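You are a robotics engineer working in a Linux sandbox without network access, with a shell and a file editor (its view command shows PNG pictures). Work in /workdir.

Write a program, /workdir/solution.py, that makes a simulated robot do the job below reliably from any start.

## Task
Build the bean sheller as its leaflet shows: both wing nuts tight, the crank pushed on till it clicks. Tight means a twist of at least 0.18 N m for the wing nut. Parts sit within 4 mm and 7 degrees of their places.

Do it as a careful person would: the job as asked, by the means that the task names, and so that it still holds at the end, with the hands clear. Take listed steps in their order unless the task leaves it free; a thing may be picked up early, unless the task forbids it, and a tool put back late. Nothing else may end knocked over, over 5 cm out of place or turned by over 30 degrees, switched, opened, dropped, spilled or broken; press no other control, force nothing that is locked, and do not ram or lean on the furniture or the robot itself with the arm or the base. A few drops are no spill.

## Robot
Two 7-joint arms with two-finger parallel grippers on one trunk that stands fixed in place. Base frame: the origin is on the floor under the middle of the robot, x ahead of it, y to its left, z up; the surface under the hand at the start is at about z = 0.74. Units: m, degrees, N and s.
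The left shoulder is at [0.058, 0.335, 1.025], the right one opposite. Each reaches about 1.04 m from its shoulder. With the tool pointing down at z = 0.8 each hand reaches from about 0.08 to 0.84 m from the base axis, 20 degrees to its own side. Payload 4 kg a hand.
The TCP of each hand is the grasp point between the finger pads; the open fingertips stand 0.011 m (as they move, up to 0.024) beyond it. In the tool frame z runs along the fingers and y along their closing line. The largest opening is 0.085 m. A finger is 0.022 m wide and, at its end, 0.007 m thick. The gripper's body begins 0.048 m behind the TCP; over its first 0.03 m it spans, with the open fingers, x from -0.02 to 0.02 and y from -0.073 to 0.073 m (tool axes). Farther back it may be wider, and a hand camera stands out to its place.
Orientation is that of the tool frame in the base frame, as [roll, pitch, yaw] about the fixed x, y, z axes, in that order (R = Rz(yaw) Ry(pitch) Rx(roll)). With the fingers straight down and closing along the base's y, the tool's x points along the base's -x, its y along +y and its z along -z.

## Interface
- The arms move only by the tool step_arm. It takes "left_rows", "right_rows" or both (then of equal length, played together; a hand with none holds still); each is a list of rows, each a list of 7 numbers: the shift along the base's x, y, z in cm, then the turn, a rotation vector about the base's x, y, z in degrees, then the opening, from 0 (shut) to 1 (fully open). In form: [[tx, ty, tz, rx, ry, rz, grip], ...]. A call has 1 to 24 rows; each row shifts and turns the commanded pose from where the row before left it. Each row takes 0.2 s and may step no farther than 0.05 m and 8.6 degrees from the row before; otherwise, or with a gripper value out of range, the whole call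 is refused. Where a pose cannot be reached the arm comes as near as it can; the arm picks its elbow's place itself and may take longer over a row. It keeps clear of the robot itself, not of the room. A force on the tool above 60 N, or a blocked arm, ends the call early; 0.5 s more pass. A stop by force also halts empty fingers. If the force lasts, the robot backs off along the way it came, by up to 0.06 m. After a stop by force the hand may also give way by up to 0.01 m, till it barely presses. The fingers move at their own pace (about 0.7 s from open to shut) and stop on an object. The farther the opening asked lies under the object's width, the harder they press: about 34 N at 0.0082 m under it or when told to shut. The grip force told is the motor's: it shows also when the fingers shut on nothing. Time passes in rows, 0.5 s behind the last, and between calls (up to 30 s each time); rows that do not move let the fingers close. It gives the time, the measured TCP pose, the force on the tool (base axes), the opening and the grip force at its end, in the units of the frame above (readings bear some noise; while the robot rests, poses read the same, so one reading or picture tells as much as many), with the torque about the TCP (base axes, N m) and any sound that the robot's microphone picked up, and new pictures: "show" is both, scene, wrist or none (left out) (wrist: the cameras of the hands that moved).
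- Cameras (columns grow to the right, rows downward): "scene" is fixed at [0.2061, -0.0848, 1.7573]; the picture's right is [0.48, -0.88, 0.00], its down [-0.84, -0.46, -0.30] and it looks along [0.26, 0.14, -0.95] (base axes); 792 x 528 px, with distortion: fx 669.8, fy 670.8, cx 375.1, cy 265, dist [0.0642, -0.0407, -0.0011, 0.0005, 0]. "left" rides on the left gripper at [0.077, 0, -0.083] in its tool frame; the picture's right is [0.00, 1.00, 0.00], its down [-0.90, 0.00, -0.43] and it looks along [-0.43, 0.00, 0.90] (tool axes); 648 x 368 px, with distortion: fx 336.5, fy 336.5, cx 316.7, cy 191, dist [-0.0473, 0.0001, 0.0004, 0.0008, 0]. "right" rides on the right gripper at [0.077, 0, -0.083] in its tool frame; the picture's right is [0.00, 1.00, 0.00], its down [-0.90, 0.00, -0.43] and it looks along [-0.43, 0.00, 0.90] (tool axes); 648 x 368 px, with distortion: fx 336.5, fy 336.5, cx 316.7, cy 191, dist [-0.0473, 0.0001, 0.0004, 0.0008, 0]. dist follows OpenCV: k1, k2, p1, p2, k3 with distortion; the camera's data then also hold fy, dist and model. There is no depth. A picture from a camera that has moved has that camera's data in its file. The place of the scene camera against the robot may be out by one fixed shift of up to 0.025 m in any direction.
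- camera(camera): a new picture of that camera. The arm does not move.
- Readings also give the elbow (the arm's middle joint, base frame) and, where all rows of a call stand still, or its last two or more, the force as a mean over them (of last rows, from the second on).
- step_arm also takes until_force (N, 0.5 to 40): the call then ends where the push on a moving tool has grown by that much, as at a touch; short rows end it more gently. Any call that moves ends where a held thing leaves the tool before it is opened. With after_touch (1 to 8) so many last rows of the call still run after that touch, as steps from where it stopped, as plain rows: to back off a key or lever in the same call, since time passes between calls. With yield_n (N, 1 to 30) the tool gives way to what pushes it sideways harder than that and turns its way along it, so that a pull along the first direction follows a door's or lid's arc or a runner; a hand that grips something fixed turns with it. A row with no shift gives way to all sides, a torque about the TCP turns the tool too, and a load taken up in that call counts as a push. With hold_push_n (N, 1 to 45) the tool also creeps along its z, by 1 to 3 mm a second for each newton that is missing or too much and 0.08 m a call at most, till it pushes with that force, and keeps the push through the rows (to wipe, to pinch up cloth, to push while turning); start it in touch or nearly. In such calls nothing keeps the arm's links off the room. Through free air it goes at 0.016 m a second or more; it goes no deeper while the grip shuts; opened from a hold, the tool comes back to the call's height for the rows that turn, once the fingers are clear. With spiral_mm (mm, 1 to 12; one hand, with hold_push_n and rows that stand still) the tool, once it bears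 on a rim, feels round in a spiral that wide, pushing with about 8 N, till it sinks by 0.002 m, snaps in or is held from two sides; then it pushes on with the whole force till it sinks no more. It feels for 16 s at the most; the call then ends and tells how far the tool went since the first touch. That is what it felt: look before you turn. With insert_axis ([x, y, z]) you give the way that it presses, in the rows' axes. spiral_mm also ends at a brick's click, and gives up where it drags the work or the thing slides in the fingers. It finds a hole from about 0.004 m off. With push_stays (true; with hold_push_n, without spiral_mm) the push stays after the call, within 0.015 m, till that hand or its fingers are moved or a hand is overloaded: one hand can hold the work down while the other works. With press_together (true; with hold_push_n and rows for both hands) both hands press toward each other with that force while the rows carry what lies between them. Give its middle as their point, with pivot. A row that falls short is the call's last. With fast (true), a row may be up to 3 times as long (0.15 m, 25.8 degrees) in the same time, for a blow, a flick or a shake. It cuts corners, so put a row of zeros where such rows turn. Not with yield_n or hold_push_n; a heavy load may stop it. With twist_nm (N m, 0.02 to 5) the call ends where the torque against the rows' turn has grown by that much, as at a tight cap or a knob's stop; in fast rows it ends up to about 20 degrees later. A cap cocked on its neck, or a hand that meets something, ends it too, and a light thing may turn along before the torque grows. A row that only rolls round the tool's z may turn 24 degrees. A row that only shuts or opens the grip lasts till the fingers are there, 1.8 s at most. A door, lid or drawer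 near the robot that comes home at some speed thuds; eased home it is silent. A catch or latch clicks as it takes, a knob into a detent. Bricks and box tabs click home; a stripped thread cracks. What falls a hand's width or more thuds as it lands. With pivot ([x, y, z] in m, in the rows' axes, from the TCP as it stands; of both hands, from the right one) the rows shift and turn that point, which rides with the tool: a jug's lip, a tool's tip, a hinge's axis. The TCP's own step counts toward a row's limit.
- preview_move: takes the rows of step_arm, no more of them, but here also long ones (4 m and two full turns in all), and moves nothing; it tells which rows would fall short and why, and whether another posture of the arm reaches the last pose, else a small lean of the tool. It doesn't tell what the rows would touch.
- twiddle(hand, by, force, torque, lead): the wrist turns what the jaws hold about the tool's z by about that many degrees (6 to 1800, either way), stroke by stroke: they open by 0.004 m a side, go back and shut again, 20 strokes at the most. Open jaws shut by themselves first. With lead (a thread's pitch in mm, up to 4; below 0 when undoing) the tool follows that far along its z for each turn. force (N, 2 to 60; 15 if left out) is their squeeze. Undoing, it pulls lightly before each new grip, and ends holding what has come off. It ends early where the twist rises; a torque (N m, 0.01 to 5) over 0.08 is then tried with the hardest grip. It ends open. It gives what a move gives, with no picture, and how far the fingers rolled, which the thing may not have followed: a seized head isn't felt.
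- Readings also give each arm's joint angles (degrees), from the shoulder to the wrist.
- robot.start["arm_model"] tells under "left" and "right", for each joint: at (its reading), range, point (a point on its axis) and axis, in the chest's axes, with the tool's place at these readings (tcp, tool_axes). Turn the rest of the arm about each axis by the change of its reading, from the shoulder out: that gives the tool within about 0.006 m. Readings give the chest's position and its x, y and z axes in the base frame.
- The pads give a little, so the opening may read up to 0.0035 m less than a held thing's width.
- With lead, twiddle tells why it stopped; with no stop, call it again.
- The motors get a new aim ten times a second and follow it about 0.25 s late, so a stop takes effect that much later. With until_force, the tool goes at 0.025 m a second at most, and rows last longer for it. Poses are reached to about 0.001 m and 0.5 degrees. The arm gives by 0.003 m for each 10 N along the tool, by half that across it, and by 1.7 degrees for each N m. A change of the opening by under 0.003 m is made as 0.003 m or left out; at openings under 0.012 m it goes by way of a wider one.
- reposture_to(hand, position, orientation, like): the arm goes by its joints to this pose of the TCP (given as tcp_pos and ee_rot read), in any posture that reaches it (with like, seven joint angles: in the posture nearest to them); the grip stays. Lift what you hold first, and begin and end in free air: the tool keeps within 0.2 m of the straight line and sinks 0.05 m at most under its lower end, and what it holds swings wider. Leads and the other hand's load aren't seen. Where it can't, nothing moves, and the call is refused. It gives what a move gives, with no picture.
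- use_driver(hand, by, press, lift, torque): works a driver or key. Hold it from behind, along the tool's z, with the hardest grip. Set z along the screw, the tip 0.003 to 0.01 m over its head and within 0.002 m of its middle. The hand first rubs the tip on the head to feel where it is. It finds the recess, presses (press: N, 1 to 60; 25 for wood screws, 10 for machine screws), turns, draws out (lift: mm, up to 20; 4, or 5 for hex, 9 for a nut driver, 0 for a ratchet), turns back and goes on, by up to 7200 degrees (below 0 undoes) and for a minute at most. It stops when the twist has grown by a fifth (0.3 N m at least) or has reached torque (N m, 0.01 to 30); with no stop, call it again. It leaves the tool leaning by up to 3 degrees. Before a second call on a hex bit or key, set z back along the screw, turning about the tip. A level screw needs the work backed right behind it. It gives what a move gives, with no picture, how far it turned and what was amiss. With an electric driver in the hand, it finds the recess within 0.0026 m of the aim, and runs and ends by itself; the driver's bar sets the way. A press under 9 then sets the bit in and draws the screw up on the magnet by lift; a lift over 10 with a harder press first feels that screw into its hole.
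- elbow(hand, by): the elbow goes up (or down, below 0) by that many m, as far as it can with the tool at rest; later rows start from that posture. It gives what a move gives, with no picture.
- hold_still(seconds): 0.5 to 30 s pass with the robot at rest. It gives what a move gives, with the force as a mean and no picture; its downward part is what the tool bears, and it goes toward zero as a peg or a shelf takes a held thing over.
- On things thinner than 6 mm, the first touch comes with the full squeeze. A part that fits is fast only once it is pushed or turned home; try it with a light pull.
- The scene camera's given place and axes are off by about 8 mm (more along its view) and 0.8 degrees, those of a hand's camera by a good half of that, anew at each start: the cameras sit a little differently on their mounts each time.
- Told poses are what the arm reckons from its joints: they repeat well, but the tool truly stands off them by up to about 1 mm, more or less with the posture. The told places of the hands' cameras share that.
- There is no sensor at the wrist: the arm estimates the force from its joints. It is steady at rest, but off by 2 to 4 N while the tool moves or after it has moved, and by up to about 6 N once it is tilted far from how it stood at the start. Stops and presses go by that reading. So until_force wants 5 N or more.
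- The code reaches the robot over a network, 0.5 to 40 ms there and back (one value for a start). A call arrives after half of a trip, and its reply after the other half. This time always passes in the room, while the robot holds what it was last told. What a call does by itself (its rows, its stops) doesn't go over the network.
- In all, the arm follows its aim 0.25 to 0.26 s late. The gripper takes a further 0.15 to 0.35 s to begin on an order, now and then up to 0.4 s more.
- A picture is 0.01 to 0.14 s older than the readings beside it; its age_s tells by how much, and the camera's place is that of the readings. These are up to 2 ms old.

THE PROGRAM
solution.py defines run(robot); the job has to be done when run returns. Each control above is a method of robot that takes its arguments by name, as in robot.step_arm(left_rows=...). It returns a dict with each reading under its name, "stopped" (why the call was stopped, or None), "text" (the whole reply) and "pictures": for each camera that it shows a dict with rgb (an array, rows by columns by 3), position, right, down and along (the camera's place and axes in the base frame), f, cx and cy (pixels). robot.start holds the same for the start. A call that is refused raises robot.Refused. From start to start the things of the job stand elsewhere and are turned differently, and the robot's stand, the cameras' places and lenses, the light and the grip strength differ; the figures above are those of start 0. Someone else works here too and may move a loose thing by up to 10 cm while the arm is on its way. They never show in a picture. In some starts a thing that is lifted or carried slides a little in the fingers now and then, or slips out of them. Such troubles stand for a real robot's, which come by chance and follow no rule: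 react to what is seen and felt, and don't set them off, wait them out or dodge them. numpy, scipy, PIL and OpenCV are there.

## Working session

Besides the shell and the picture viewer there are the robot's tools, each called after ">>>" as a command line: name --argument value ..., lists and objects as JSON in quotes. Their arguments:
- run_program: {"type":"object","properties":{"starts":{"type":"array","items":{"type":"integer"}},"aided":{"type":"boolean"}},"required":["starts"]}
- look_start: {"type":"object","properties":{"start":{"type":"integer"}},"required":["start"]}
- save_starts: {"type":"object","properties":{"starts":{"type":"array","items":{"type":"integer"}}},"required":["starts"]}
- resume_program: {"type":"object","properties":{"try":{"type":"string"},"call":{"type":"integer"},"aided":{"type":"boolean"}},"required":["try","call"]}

Start 0 reads:
time_s: 0.0
left_tcp_pos: [0.4152, 0.1994, 1.0745]
left_ee_rot: [-180.0, 0.1, -179.9]
left_ft_force: [0.0, 0.0, 0.0]
left_wrist_torque: [0.0, 0.0, 0.0]
left_gripper_width: 0.0851
left_grip_force: 0.0
left_joint angles: [-25.4, 18.0, -61.2, 89.5, 15.9, 81.8, 143.1]
left_elbow: [0.169, 0.3908, 1.427]
right_tcp_pos: [0.4732, -0.268, 1.0174]
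right_ee_rot: [180.0, 0.1, -179.9]
right_ft_force: [0.0, 0.0, 0.0]
right_wrist_torque: [0.0, 0.0, 0.0]
right_gripper_width: 0.0851
right_grip_force: 0.0
right_joint angles: [-37.6, 38.9, -81.3, 90.7, 38.7, 83.9, 134.1]
right_elbow: [0.259, -0.497, 1.3559]
chest position: [0.0, 0.0001, 1.0248]
chest axes: [[1.0, 0.0004, 0.0], [-0.0004, 1.0, 0.0], [0.0, 0.0, 1.0]]
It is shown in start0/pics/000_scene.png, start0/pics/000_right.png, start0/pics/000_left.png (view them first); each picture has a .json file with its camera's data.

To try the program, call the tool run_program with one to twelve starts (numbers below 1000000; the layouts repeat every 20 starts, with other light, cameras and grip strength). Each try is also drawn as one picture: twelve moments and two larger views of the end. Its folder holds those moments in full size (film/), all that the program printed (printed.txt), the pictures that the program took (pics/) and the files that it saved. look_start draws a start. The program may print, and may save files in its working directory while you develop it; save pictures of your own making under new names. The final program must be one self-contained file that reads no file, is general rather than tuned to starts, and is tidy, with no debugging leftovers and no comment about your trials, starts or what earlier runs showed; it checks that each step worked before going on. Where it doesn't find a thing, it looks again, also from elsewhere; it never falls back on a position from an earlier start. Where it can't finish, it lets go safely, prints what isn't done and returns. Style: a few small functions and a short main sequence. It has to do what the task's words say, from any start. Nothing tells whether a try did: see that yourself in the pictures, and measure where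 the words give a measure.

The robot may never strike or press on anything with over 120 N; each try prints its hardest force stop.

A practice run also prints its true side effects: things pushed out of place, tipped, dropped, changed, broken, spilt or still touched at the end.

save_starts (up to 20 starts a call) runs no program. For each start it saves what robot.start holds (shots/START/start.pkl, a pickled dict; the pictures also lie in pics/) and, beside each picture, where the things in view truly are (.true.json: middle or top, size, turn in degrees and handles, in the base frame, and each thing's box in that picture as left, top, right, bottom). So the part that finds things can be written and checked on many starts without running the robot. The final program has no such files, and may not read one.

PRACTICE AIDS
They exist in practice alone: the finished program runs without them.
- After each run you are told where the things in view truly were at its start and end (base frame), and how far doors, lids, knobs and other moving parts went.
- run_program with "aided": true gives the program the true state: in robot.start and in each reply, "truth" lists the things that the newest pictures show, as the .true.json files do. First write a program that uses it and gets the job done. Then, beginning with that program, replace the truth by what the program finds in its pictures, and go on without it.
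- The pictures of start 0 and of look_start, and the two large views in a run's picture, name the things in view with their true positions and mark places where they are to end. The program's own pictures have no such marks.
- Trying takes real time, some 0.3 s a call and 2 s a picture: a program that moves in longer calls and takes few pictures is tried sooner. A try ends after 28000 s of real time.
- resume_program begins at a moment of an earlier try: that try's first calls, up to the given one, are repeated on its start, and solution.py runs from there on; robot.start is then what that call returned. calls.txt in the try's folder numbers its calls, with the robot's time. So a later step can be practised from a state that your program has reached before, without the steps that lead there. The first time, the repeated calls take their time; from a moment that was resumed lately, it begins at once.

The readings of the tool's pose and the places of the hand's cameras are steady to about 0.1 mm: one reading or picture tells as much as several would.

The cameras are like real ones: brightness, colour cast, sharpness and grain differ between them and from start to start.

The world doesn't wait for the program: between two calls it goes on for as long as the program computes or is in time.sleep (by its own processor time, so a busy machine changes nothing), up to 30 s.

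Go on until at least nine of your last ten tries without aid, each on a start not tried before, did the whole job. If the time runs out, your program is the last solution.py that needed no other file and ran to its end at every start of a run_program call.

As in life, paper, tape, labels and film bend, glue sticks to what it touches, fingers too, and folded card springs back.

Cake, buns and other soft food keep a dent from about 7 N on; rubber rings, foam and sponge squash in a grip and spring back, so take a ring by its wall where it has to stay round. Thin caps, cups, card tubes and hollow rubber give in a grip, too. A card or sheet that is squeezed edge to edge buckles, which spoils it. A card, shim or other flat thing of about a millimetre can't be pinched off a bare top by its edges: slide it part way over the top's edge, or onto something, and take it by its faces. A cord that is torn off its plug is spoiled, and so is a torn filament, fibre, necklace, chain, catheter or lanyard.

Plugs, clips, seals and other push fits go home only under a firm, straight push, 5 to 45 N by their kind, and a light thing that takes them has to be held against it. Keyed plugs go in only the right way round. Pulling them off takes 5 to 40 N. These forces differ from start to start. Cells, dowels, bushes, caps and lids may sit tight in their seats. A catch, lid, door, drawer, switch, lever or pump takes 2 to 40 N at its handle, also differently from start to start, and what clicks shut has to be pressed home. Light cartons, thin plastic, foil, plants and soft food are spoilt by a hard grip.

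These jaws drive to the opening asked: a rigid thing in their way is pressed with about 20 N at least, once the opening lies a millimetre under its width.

```bash
cd /workdir; ls -laR . | head -50; cat start0/pics/*.json; nproc; free -g; python3 -V; pip list 2>/dev/null
```

```text
.:
total 16
drwxr-xr-x  4 agent agent 4096 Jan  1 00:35 .
drwxr-xr-x 22 root  root  4096 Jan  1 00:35 ..
drwxr-xr-x  2 agent agent 4096 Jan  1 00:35 pics
drwxr-xr-x  3 agent agent 4096 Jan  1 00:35 start0

./pics:
total 8
drwxr-xr-x 2 agent agent 4096 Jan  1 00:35 .
drwxr-xr-x 4 agent agent 4096 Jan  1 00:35 ..

./start0:
total 12
drwxr-xr-x 3 agent agent 4096 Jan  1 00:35 .
drwxr-xr-x 4 agent agent 4096 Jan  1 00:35 ..
drwxr-xr-x 2 agent agent 4096 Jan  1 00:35 pics

./start0/pics:
total 1372
drwxr-xr-x 2 agent agent   4096 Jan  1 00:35 .
drwxr-xr-x 3 agent agent   4096 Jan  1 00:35 ..
-rw-r--r-- 1 agent agent    274 Jan  1  1970 000_left.json
-rw-r--r-- 1 agent agent 334912 Jan  1  1970 000_left.png
-rw-r--r-- 1 agent agent    275 Jan  1  1970 000_right.json
-rw-r--r-- 1 agent agent 342295 Jan  1  1970 000_right.png
-rw-r--r-- 1 agent agent    277 Jan  1  1970 000_scene.json
-rw-r--r-- 1 agent agent 703917 Jan  1  1970 000_scene.png
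{"position": [0.3397, 0.1985, 1.1572], "right": [-0.0014, 1.0, -0.0003], "down": [0.9022, 0.0014, 0.4313], "along": [0.4313, 0.0003, -0.9022], "f": 336.5, "cx": 316.7, "cy": 191.0, "fy": 336.5, "dist": [-0.0473, 0.0001, 0.0004, 0.0008, 0], "model": "radial", "age_s": 0.107}{"position": [0.3945, -0.2677, 1.1003], "right": [-0.0023, 1.0, -0.0002], "down": [0.9024, 0.0021, 0.4309], "along": [0.4309, 0.0007, -0.9024], "f": 336.5, "cx": 316.7, "cy": 191.0, "fy": 336.5, "dist": [-0.0473, 0.0001, 0.0004, 0.0008, 0], "model": "radial", "age_s": 0.109}{"position": [0.2061, -0.0848, 1.7573], "right": [0.4782, -0.8783, 0.0], "down": [-0.8376, -0.456, -0.3009], "along": [0.2643, 0.1439, -0.9536], "f": 669.8, "cx": 375.1, "cy": 265.0, "fy": 670.8, "dist": [0.0642, -0.0407, -0.0011, 0.0005, 0], "model": "radial", "age_s": 0.116}2
               total        used        free      shared  buff/cache   available
Mem:               3           0           3           0           0           3
Swap:              0           0           0
Python 3.13.15
```

View /workdir/start0/pics/000_scene.png

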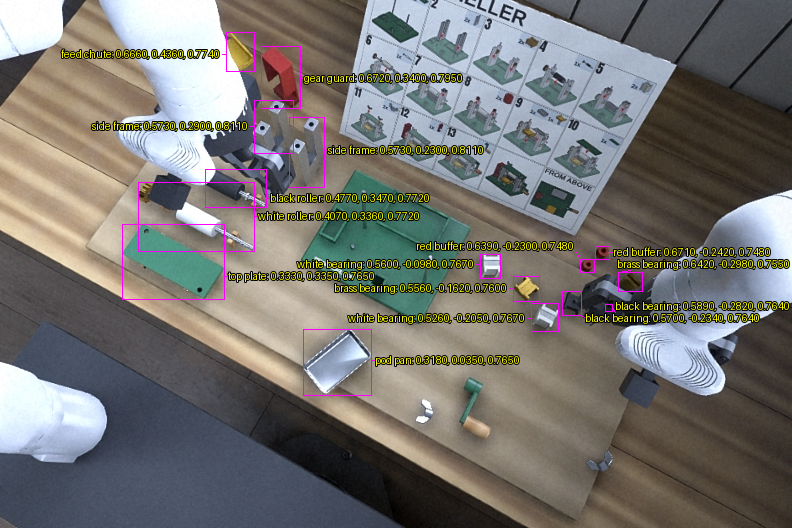

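View /workdir/start0/pics/000_right.png

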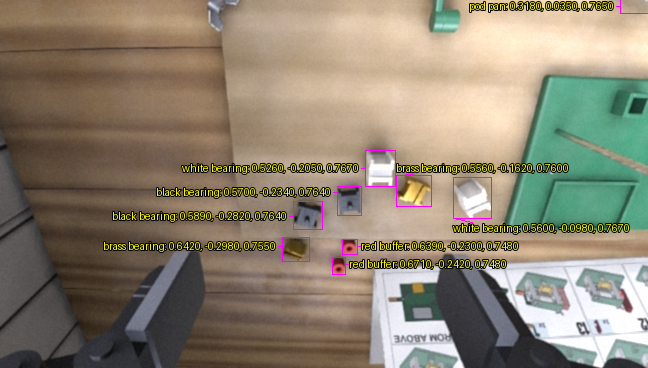

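View /workdir/start0/pics/000_left.png

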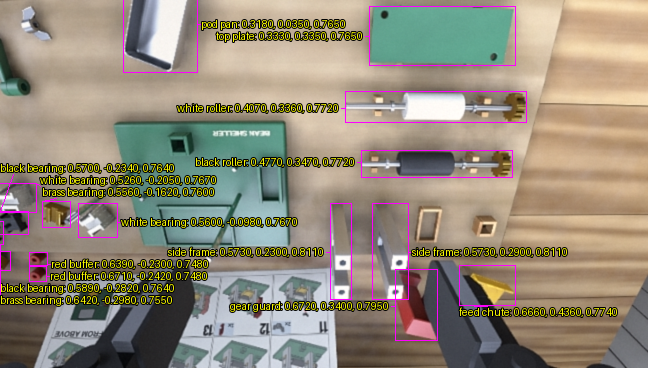

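>>> save_starts --starts '[0,1,2,3,4,5,6,7,8,9]'

```text
shots/0: start.pkl, pics/000_scene.true.json, pics/000_right.true.json, pics/000_left.true.json
shots/1: start.pkl, pics/000_scene.true.json, pics/000_right.true.json, pics/000_left.true.json
shots/2: start.pkl, pics/000_scene.true.json, pics/000_right.true.json, pics/000_left.true.json
shots/3: start.pkl, pics/000_scene.true.json, pics/000_right.true.json, pics/000_left.true.json
shots/4: start.pkl, pics/000_scene.true.json, pics/000_right.true.json, pics/000_left.true.json
shots/5: start.pkl, pics/000_scene.true.json, pics/000_right.true.json, pics/000_left.true.json
shots/6: start.pkl, pics/000_scene.true.json, pics/000_right.true.json, pics/000_left.true.json
shots/7: start.pkl, pics/000_scene.true.json, pics/000_right.true.json, pics/000_left.true.json
shots/8: start.pkl, pics/000_scene.true.json, pics/000_right.true.json, pics/000_left.true.json
shots/9: start.pkl, pics/000_scene.true.json, pics/000_right.true.json, pics/000_left.true.json
```

```bash
cd /workdir; ls -R shots/0; for f in shots/0/pics/*.true.json; do echo $f; cat $f; echo; done; python3 -c "
import pickle
d=pickle.load(open('shots/0/start.pkl','rb'))
for k,v in d.items():
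    if k=='pictures':
        for c,p in v.items(): print(c,{a:(b if a!='rgb' else b.shape) for a,b in p.items()})
    else: print(k,repr(v))
"; python3 -c "
import numpy,scipy,cv2,PIL;print(numpy.__version__,scipy.__version__,cv2.__version__,PIL.__version__)"; python3 -c "import matplotlib"; python3 -c "import numba"; which gcc g++ cc
```

```text
shots/0:
pics
start.pkl

shots/0/pics:
000_left.json
000_left.png
000_left.true.json
000_right.json
000_right.png
000_right.true.json
000_scene.json
000_scene.png
000_scene.true.json
shots/0/pics/000_left.true.json
{"time_s": 0.0, "things": [{"name": "side frame", "centre": [0.573, 0.23, 0.811], "size": [0.016, 0.06, 0.118], "yaw": -90.0, "tilt": 0, "foot_top_z": [0.752, 0.87], "box": [330, 203, 351, 299]}, {"name": "brass bearing", "centre": [0.556, -0.162, 0.76], "size": [0.024, 0.028, 0.016], "yaw": -20.0, "tilt": 0, "foot_top_z": [0.752, 0.768], "box": [42, 201, 70, 227]}, {"name": "white bearing", "centre": [0.56, -0.098, 0.767], "size": [0.024, 0.028, 0.031], "yaw": 118.0, "tilt": 0, "foot_top_z": [0.752, 0.783], "box": [78, 203, 117, 237]}, {"name": "black bearing", "centre": [0.589, -0.282, 0.764], "size": [0.024, 0.028, 0.024], "yaw": 165.0, "tilt": 0, "foot_top_z": [0.752, 0.776], "box": [-21, 221, 3, 244]}, {"name": "red buffer", "centre": [0.639, -0.23, 0.748], "size": [0.017, 0.016, 0.016], "yaw": 11.0, "tilt": 0, "foot_top_z": [0.74, 0.756], "box": [29, 252, 47, 265]}, {"name": "side frame", "centre": [0.573, 0.29, 0.811], "size": [0.016, 0.06, 0.118], "yaw": -90.0, "tilt": 0, "foot_top_z": [0.752, 0.87], "box": [372, 203, 408, 299]}, {"name": "brass bearing", "centre": [0.642, -0.298, 0.755], "size": [0.024, 0.028, 0.016], "yaw": -112.0, "tilt": 35, "foot_top_z": [0.74, 0.769], "box": [-20, 251, 10, 270]}, {"name":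 "white bearing", "centre": [0.526, -0.205, 0.767], "size": [0.024, 0.028, 0.031], "yaw": -90.0, "tilt": 0, "foot_top_z": [0.752, 0.783], "box": [-5, 183, 36, 212]}, {"name": "black bearing", "centre": [0.57, -0.234, 0.764], "size": [0.024, 0.028, 0.024], "yaw": 97.0, "tilt": 0, "foot_top_z": [0.752, 0.776], "box": [-2, 211, 28, 234]}, {"name": "red buffer", "centre": [0.671, -0.242, 0.748], "size": [0.017, 0.016, 0.016], "yaw": 93.0, "tilt": 0, "foot_top_z": [0.74, 0.756], "box": [29, 266, 46, 281]}, {"name": "black roller", "centre": [0.477, 0.347, 0.772], "size": [0.03, 0.03, 0.18], "yaw": 0.0, "tilt": 90, "foot_top_z": [0.755, 0.789], "box": [361, 150, 512, 177]}, {"name": "white roller", "centre": [0.407, 0.336, 0.772], "size": [0.03, 0.03, 0.202], "yaw": 0.0, "tilt": 90, "foot_top_z": [0.755, 0.789], "box": [345, 91, 526, 122]}, {"name": "feed chute", "centre": [0.666, 0.436, 0.774], "size": [0.056, 0.059, 0.069], "yaw": -21.0, "tilt": 0, "foot_top_z": [0.74, 0.809], "box": [459, 265, 515, 305]}, {"name": "gear guard", "centre": [0.672, 0.34, 0.795], "size": [0.026, 0.044, 0.111], "yaw": 163.0, "tilt": 0, "foot_top_z": [0.74, 0.851], "box": [395, 269, 437, 340]}, {"name": "top plate", "centre": [0.333, 0.335, 0.765], "size": [0.148, 0.056, 0.008], "yaw": -90.0, "tilt": 0, "foot_top_z": [0.761, 0.769], "box": [369, 6, 515, 65]}, {"name": "pod pan", "centre": [0.318, 0.035, 0.765], "size": [0.09, 0.054, 0.026], "yaw": -22.0, "tilt": 0, "foot_top_z": [0.752, 0.778], "box": [123, -10, 197, 72]}]}
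shots/0/pics/000_right.true.json
{"time_s": 0.0, "things": [{"name": "side frame", "centre": [0.573, 0.23, 0.811], "size": [0.016, 0.06, 0.118], "yaw": -90.0, "tilt": 0, "foot_top_z": [0.752, 0.87]}, {"name": "brass bearing", "centre": [0.556, -0.162, 0.76], "size": [0.024, 0.028, 0.016], "yaw": -20.0, "tilt": 0, "foot_top_z": [0.752, 0.768], "box": [396, 175, 431, 206]}, {"name": "white bearing", "centre": [0.56, -0.098, 0.767], "size": [0.024, 0.028, 0.031], "yaw": 118.0, "tilt": 0, "foot_top_z": [0.752, 0.783], "box": [453, 177, 491, 218]}, {"name": "black bearing", "centre": [0.589, -0.282, 0.764], "size": [0.024, 0.028, 0.024], "yaw": 165.0, "tilt": 0, "foot_top_z": [0.752, 0.776], "box": [293, 201, 322, 229]}, {"name": "red buffer", "centre": [0.639, -0.23, 0.748], "size": [0.017, 0.016, 0.016], "yaw": 11.0, "tilt": 0, "foot_top_z": [0.74, 0.756], "box": [342, 239, 357, 254]}, {"name": "side frame", "centre": [0.573, 0.29, 0.811], "size": [0.016, 0.06, 0.118], "yaw": -90.0, "tilt": 0, "foot_top_z": [0.752, 0.87]}, {"name": "brass bearing", "centre": [0.642, -0.298, 0.755], "size": [0.024, 0.028, 0.016], "yaw": -112.0, "tilt": 35, "foot_top_z": [0.74, 0.769], "box": [282, 237, 309, 261]}, {"name": "white bearing", "centre": [0.526, -0.205, 0.767], "size": [0.024, 0.028, 0.031], "yaw": -90.0, "tilt": 0, "foot_top_z": [0.752, 0.783], "box": [365, 150, 395, 186]}, {"name": "black bearing", "centre": [0.57, -0.234, 0.764], "size": [0.024, 0.028, 0.024], "yaw": 97.0, "tilt": 0, "foot_top_z": [0.752, 0.776], "box": [337, 186, 361, 215]}, {"name": "red buffer", "centre": [0.671, -0.242, 0.748], "size": [0.017, 0.016, 0.016], "yaw": 93.0, "tilt": 0, "foot_top_z": [0.74, 0.756], "box": [332, 257, 345, 274]}, {"name": "black roller", "centre": [0.477, 0.347, 0.772], "size": [0.03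, 0.03, 0.18], "yaw": 0.0, "tilt": 90, "foot_top_z": [0.755, 0.789]}, {"name": "white roller", "centre": [0.407, 0.336, 0.772], "size": [0.03, 0.03, 0.202], "yaw": 0.0, "tilt": 90, "foot_top_z": [0.755, 0.789]}, {"name": "feed chute", "centre": [0.666, 0.436, 0.774], "size": [0.056, 0.059, 0.069], "yaw": -21.0, "tilt": 0, "foot_top_z": [0.74, 0.809]}, {"name": "gear guard", "centre": [0.672, 0.34, 0.795], "size": [0.026, 0.044, 0.111], "yaw": 163.0, "tilt": 0, "foot_top_z": [0.74, 0.851]}, {"name": "top plate", "centre": [0.333, 0.335, 0.765], "size": [0.148, 0.056, 0.008], "yaw": -90.0, "tilt": 0, "foot_top_z": [0.761, 0.769]}, {"name": "pod pan", "centre": [0.318, 0.035, 0.765], "size": [0.09, 0.054, 0.026], "yaw": -22.0, "tilt": 0, "foot_top_z": [0.752, 0.778], "box": [620, -2, 651, 13]}]}
shots/0/pics/000_scene.true.json
{"time_s": 0.0, "things": [{"name": "side frame", "centre": [0.573, 0.23, 0.811], "size": [0.016, 0.06, 0.118], "yaw": -90.0, "tilt": 0, "foot_top_z": [0.752, 0.87], "box": [289, 117, 324, 187]}, {"name": "brass bearing", "centre": [0.556, -0.162, 0.76], "size": [0.024, 0.028, 0.016], "yaw": -20.0, "tilt": 0, "foot_top_z": [0.752, 0.768], "box": [513, 276, 539, 301]}, {"name": "white bearing", "centre": [0.56, -0.098, 0.767], "size": [0.024, 0.028, 0.031], "yaw": 118.0, "tilt": 0, "foot_top_z": [0.752, 0.783], "box": [480, 254, 500, 278]}, {"name": "black bearing", "centre": [0.589, -0.282, 0.764], "size": [0.024, 0.028, 0.024], "yaw": 165.0, "tilt": 0, "foot_top_z": [0.752, 0.776], "box": [605, 304, 612, 311]}, {"name": "red buffer", "centre": [0.639, -0.23, 0.748], "size": [0.017, 0.016, 0.016], "yaw": 11.0, "tilt": 0, "foot_top_z": [0.74, 0.756], "box": [580, 259, 594, 272]}, {"name": "side frame", "centre": [0.573, 0.29, 0.811], "size": [0.016, 0.06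, 0.118], "yaw": -90.0, "tilt": 0, "foot_top_z": [0.752, 0.87], "box": [254, 100, 293, 153]}, {"name": "brass bearing", "centre": [0.642, -0.298, 0.755], "size": [0.024, 0.028, 0.016], "yaw": -112.0, "tilt": 35, "foot_top_z": [0.74, 0.769], "box": [618, 272, 642, 291]}, {"name": "white bearing", "centre": [0.526, -0.205, 0.767], "size": [0.024, 0.028, 0.031], "yaw": -90.0, "tilt": 0, "foot_top_z": [0.752, 0.783], "box": [531, 303, 558, 331]}, {"name": "black bearing", "centre": [0.57, -0.234, 0.764], "size": [0.024, 0.028, 0.024], "yaw": 97.0, "tilt": 0, "foot_top_z": [0.752, 0.776], "box": [562, 291, 581, 315]}, {"name": "red buffer", "centre": [0.671, -0.242, 0.748], "size": [0.017, 0.016, 0.016], "yaw": 93.0, "tilt": 0, "foot_top_z": [0.74, 0.756], "box": [595, 246, 609, 259]}, {"name": "black roller", "centre": [0.477, 0.347, 0.772], "size": [0.03, 0.03, 0.18], "yaw": 0.0, "tilt": 90, "foot_top_z": [0.755, 0.789], "box": [205, 169, 266, 207]}, {"name": "white roller", "centre": [0.407, 0.336, 0.772], "size": [0.03, 0.03, 0.202], "yaw": 0.0, "tilt": 90, "foot_top_z": [0.755, 0.789], "box": [138, 182, 254, 251]}, {"name": "feed chute", "centre": [0.666, 0.436, 0.774], "size": [0.056, 0.059, 0.069], "yaw": -21.0, "tilt": 0, "foot_top_z": [0.74, 0.809], "box": [226, 32, 254, 71]}, {"name": "gear guard", "centre": [0.672, 0.34, 0.795], "size": [0.026, 0.044, 0.111], "yaw": 163.0, "tilt": 0, "foot_top_z": [0.74, 0.851], "box": [261, 46, 300, 108]}, {"name": "top plate", "centre": [0.333, 0.335, 0.765], "size": [0.148, 0.056, 0.008], "yaw": -90.0, "tilt": 0, "foot_top_z": [0.761, 0.769], "box": [122, 224, 224, 299]}, {"name": "pod pan", "centre": [0.318, 0.035, 0.765], "size": [0.09, 0.054, 0.026], "yaw": -22.0, "tilt": 0, "foot_top_z": [0.752, 0.778], "box": [303, 329, 371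, 395]}]}
stopped None
text 'time_s: 0.0\nleft_tcp_pos: [0.4152, 0.1994, 1.0745]\nleft_ee_rot: [-180.0, 0.1, -179.9]\nleft_ft_force: [0.0, 0.0, 0.0]\nleft_wrist_torque: [0.0, 0.0, 0.0]\nleft_gripper_width: 0.0851\nleft_grip_force: 0.0\nleft_joint angles: [-25.4, 18.0, -61.2, 89.5, 15.9, 81.8, 143.1]\nleft_elbow: [0.169, 0.3908, 1.427]\nright_tcp_pos: [0.4732, -0.268, 1.0174]\nright_ee_rot: [180.0, 0.1, -179.9]\nright_ft_force: [0.0, 0.0, 0.0]\nright_wrist_torque: [0.0, 0.0, 0.0]\nright_gripper_width: 0.0851\nright_grip_force: 0.0\nright_joint angles: [-37.6, 38.9, -81.3, 90.7, 38.7, 83.9, 134.1]\nright_elbow: [0.259, -0.497, 1.3559]\nchest position: [0.0, 0.0001, 1.0248]\nchest axes: [[1.0, 0.0004, 0.0], [-0.0004, 1.0, 0.0], [0.0, 0.0, 1.0]]'
time_s 0.0
left_tcp_pos [0.4152, 0.1994, 1.0745]
left_ee_rot [-180.0, 0.1, -179.9]
left_ft_force [0.0, 0.0, 0.0]
left_wrist_torque [0.0, 0.0, 0.0]
left_gripper_width 0.0851
left_grip_force 0.0
left_joint angles [-25.4, 18.0, -61.2, 89.5, 15.9, 81.8, 143.1]
left_elbow [0.169, 0.3908, 1.427]
right_tcp_pos [0.4732, -0.268, 1.0174]
right_ee_rot [180.0, 0.1, -179.9]
right_ft_force [0.0, 0.0, 0.0]
right_wrist_torque [0.0, 0.0, 0.0]
right_gripper_width 0.0851
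right_grip_force 0.0
right_joint angles [-37.6, 38.9, -81.3, 90.7, 38.7, 83.9, 134.1]
right_elbow [0.259, -0.497, 1.3559]
chest position [0.0, 0.0001, 1.0248]
chest axes [[1.0, 0.0004, 0.0], [-0.0004, 1.0, 0.0], [0.0, 0.0, 1.0]]
scene {'position': array([ 0.2061, -0.0848,  1.7573]), 'right': array([ 0.4782, -0.8783,  0.    ]), 'down': array([-0.8376, -0.456 , -0.3009]), 'along': array([ 0.2643,  0.1439, -0.9536]), 'f': 669.8, 'cx': 375.1, 'cy': 265.0, 'fy': 670.8, 'dist': array([ 0.0642, -0.0407, -0.0011,  0.0005,  0.    ]), 'model': 'radial', 'age_s': 0.116, 'rgb': (528, 792, 3)}
right {'position': array([ 0.3945, -0.2677,  1.1003]), 'right': array([-2.3e-03,  1.0e+00, -2.0e-04]), 'down': array([0.9024, 0.0021, 0.4309]), 'along': array([ 4.309e-01,  7.000e-04, -9.024e-01]), 'f': 336.5, 'cx': 316.7, 'cy': 191.0, 'fy': 336.5, 'dist': array([-0.0473,  0.0001,  0.0004,  0.0008,  0.    ]), 'model': 'radial', 'age_s': 0.109, 'rgb': (368, 648, 3)}
left {'position': array([0.3397, 0.1985, 1.1572]), 'right': array([-1.4e-03,  1.0e+00, -3.0e-04]), 'down': array([0.9022, 0.0014, 0.4313]), 'along': array([ 4.313e-01,  3.000e-04, -9.022e-01]), 'f': 336.5, 'cx': 316.7, 'cy': 191.0, 'fy': 336.5, 'dist': array([-0.0473,  0.0001,  0.0004,  0.0008,  0.    ]), 'model': 'radial', 'age_s': 0.107, 'rgb': (368, 648, 3)}
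arm_model {'left': {'at': [-25.37, 18.05, -61.16, 89.5, 15.95, 81.78, 143.1], 'range': [[-175.0, 175.0], [-126.0, 126.0], [-175.0, 175.0], [2.0, 145.0], [-175.0, 175.0], [-117.0, 117.0], [-175.0, 175.0]], 'point': [[0.06, 0.33, -0.1284], [0.0577, 0.3349, 0.0], [0.1139, 0.3685, 0.2], [0.1693, 0.3914, 0.4018], [0.3309, 0.2626, 0.3741], [0.4147, 0.1995, 0.3592], [0.4149, 0.1993, 0.1917]], 'axis': [[0.0, 0.0, -1.0], [-0.4284, 0.9036, 0.0], [0.2799, 0.1327, 0.9508], [0.5459, 0.7927, -0.2713], [0.7921, -0.5938, -0.1411], [0.5999, 0.8001, 0.0007], [0.0019, -0.0006, -1.0]], 'slides': [False, False, False, False, False, False, False], 'tcp': [0.4152, 0.1992, 0.0497], 'tool_axes': [[-1.0, -0.0007, -0.0019], [-0.0007, 1.0, -0.0006], [0.0019, -0.0006, -1.0]]}, 'right': {'at': [-37.65, 38.92, -81.27, 90.73, 38.72, 83.9, 134.06], 'range': [[-175.0, 175.0], [-126.0, 126.0], [-175.0, 175.0], [2.0, 145.0], [-175.0, 175.0], [-117.0, 117.0], [-175.0, 175.0]], 'point': [[0.06, -0.33, -0.1284], [0.0567, -0.3343, 0.0], [0.1575, -0.42, 0.1637], [0.2589, -0.497, 0.3313], [0.3995, -0.3442, 0.3133], [0.4726, -0.2683, 0.3022], [0.4728, -0.2682, 0.1347]], 'axis': [[0.0, 0.0, 1.0], [0.6108, 0.7918, 0.0], [-0.4975, 0.3838, -0.778], [-0.5162, 0.5898, 0.621], [-0.6908, -0.7154, 0.1052], [-0.7194, 0.6946, -0.0014], [-0.0017, 0.0002, 1.0]], 'slides': [False, False, False, False, False, False, False], 'tcp': [0.473, -0.2682, -0.0073], 'tool_axes': [[-1.0, -0.0013, -0.0017], [-0.0013, 1.0, -0.0002], [0.0017, -0.0002, -1.0]]}}
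2.3.5 1.16.1 4.12.0 12.3.0Traceback (most recent call last):
  File "<string>", line 1, in <module>
    import matplotlib
ModuleNotFoundError: No module named 'matplotlib'
Traceback (most recent call last):
  File "<string>", line 1, in <module>
    import numba
ModuleNotFoundError: No module named 'numba'
which: no gcc in (/usr/local/sbin:/usr/local/bin:/usr/sbin:/usr/bin:/sbin:/bin)
which: no g++ in (/usr/local/sbin:/usr/local/bin:/usr/sbin:/usr/bin:/sbin:/bin)
which: no cc in (/usr/local/sbin:/usr/local/bin:/usr/sbin:/usr/bin:/sbin:/bin)
```

View /workdir/shots/0/pics/000_scene.png

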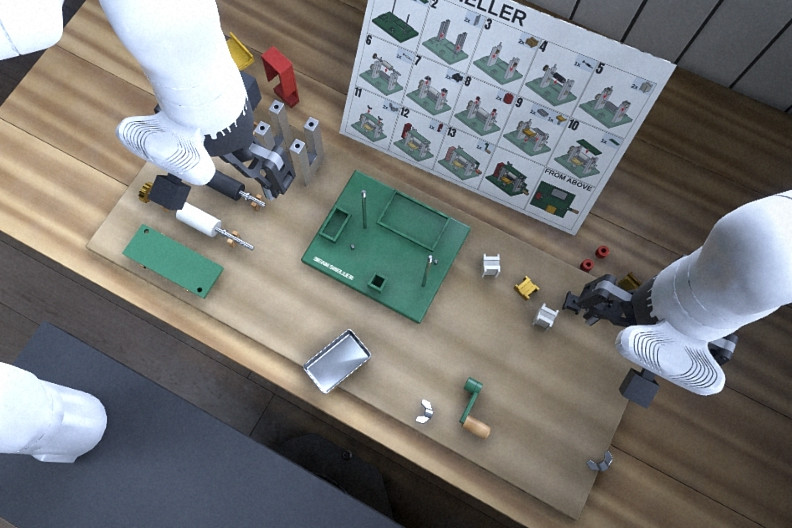

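```bash
cd /workdir; python3 -c "
from PIL import Image
for g in range(2):
    W=Image.new('RGB',(792*2,528*2))
    for i in range(4):
        W.paste(Image.open(f'shots/{1+g*4+i}/pics/000_scene.png'),((i%2)*792,(i//2)*528))
    W.save(f'pics/m{g}.png')
"
```

```text
(no output)
```

View /workdir/pics/m0.png

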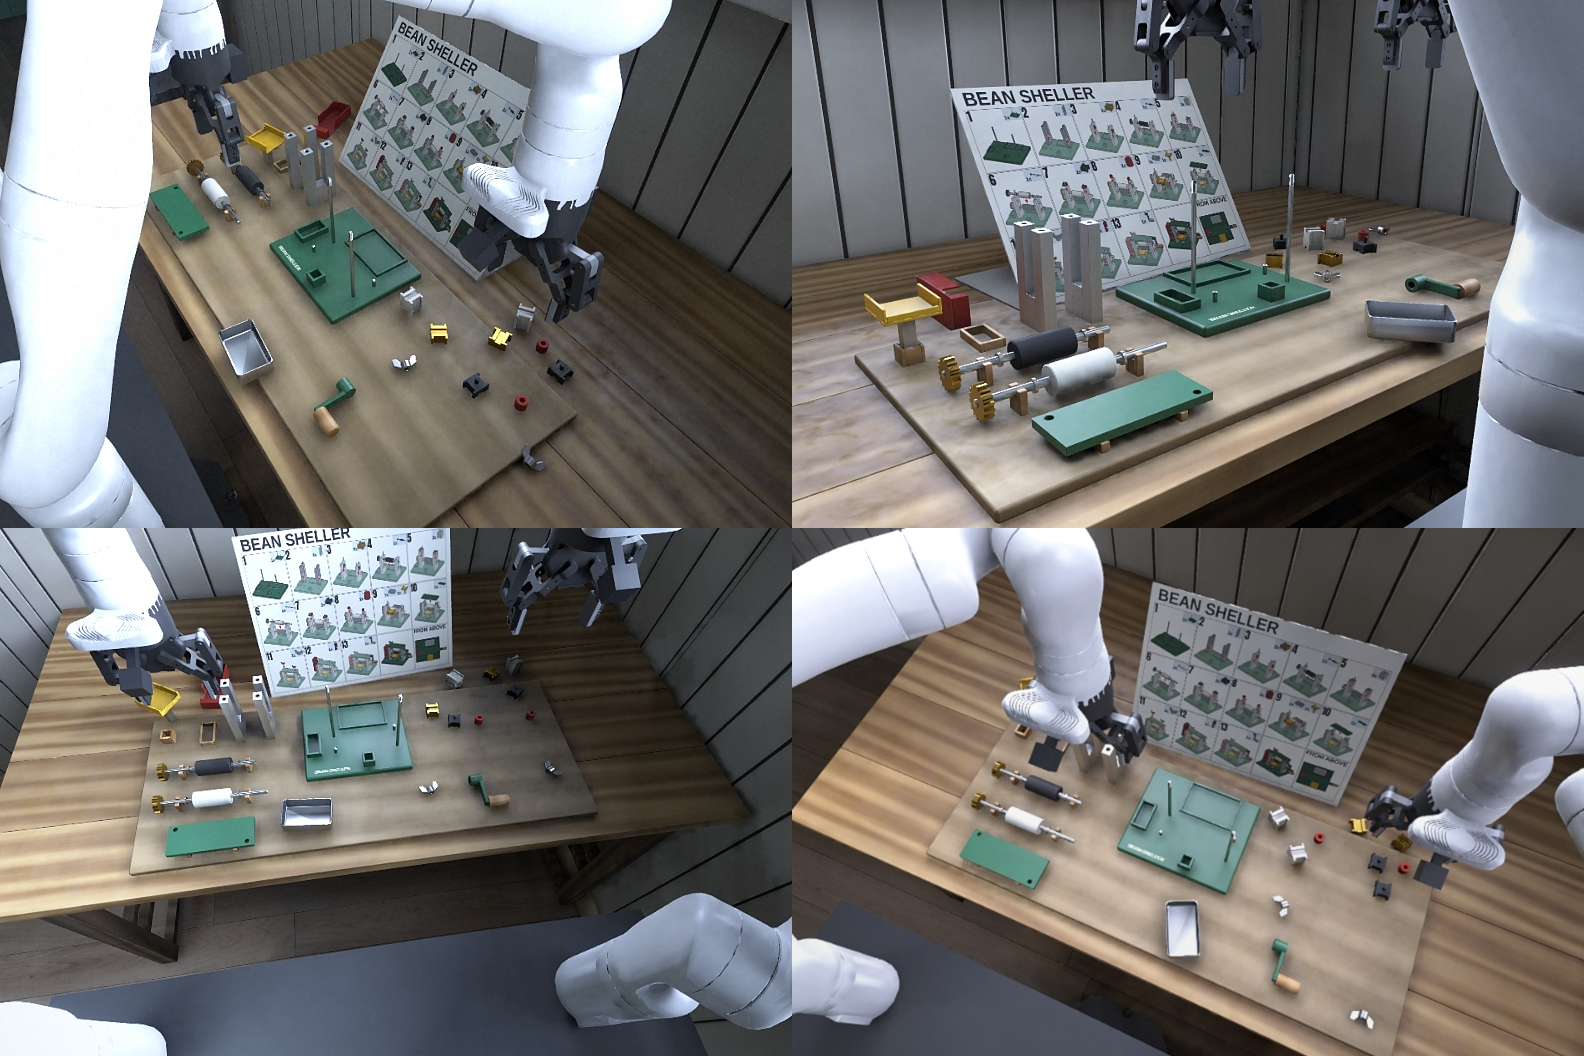

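View /workdir/pics/m1.png

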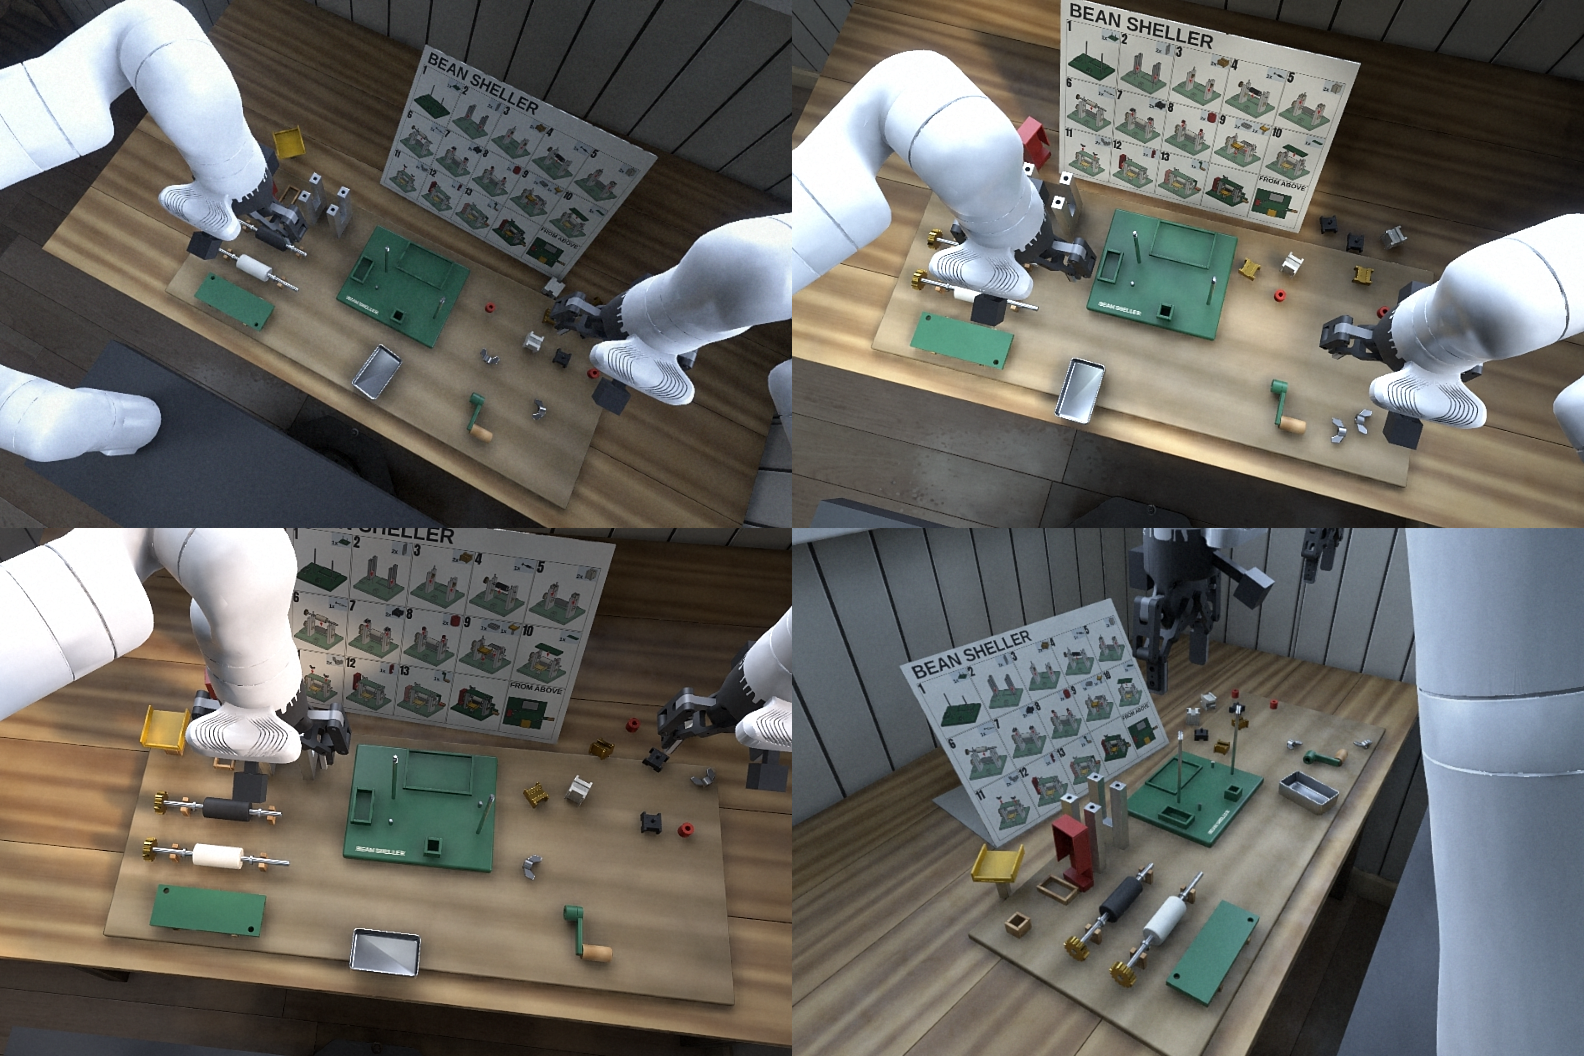

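>>> save_starts --starts '[10,11,12,13,14,15,16,17,18,19]'

```text
shots/10: start.pkl, pics/000_scene.true.json, pics/000_right.true.json, pics/000_left.true.json
shots/11: start.pkl, pics/000_scene.true.json, pics/000_right.true.json, pics/000_left.true.json
shots/12: start.pkl, pics/000_scene.true.json, pics/000_right.true.json, pics/000_left.true.json
shots/13: start.pkl, pics/000_scene.true.json, pics/000_right.true.json, pics/000_left.true.json
shots/14: start.pkl, pics/000_scene.true.json, pics/000_right.true.json, pics/000_left.true.json
shots/15: start.pkl, pics/000_scene.true.json, pics/000_right.true.json, pics/000_left.true.json
shots/16: start.pkl, pics/000_scene.true.json, pics/000_right.true.json, pics/000_left.true.json
shots/17: start.pkl, pics/000_scene.true.json, pics/000_right.true.json, pics/000_left.true.json
shots/18: start.pkl, pics/000_scene.true.json, pics/000_right.true.json, pics/000_left.true.json
shots/19: start.pkl, pics/000_scene.true.json, pics/000_right.true.json, pics/000_left.true.json
```

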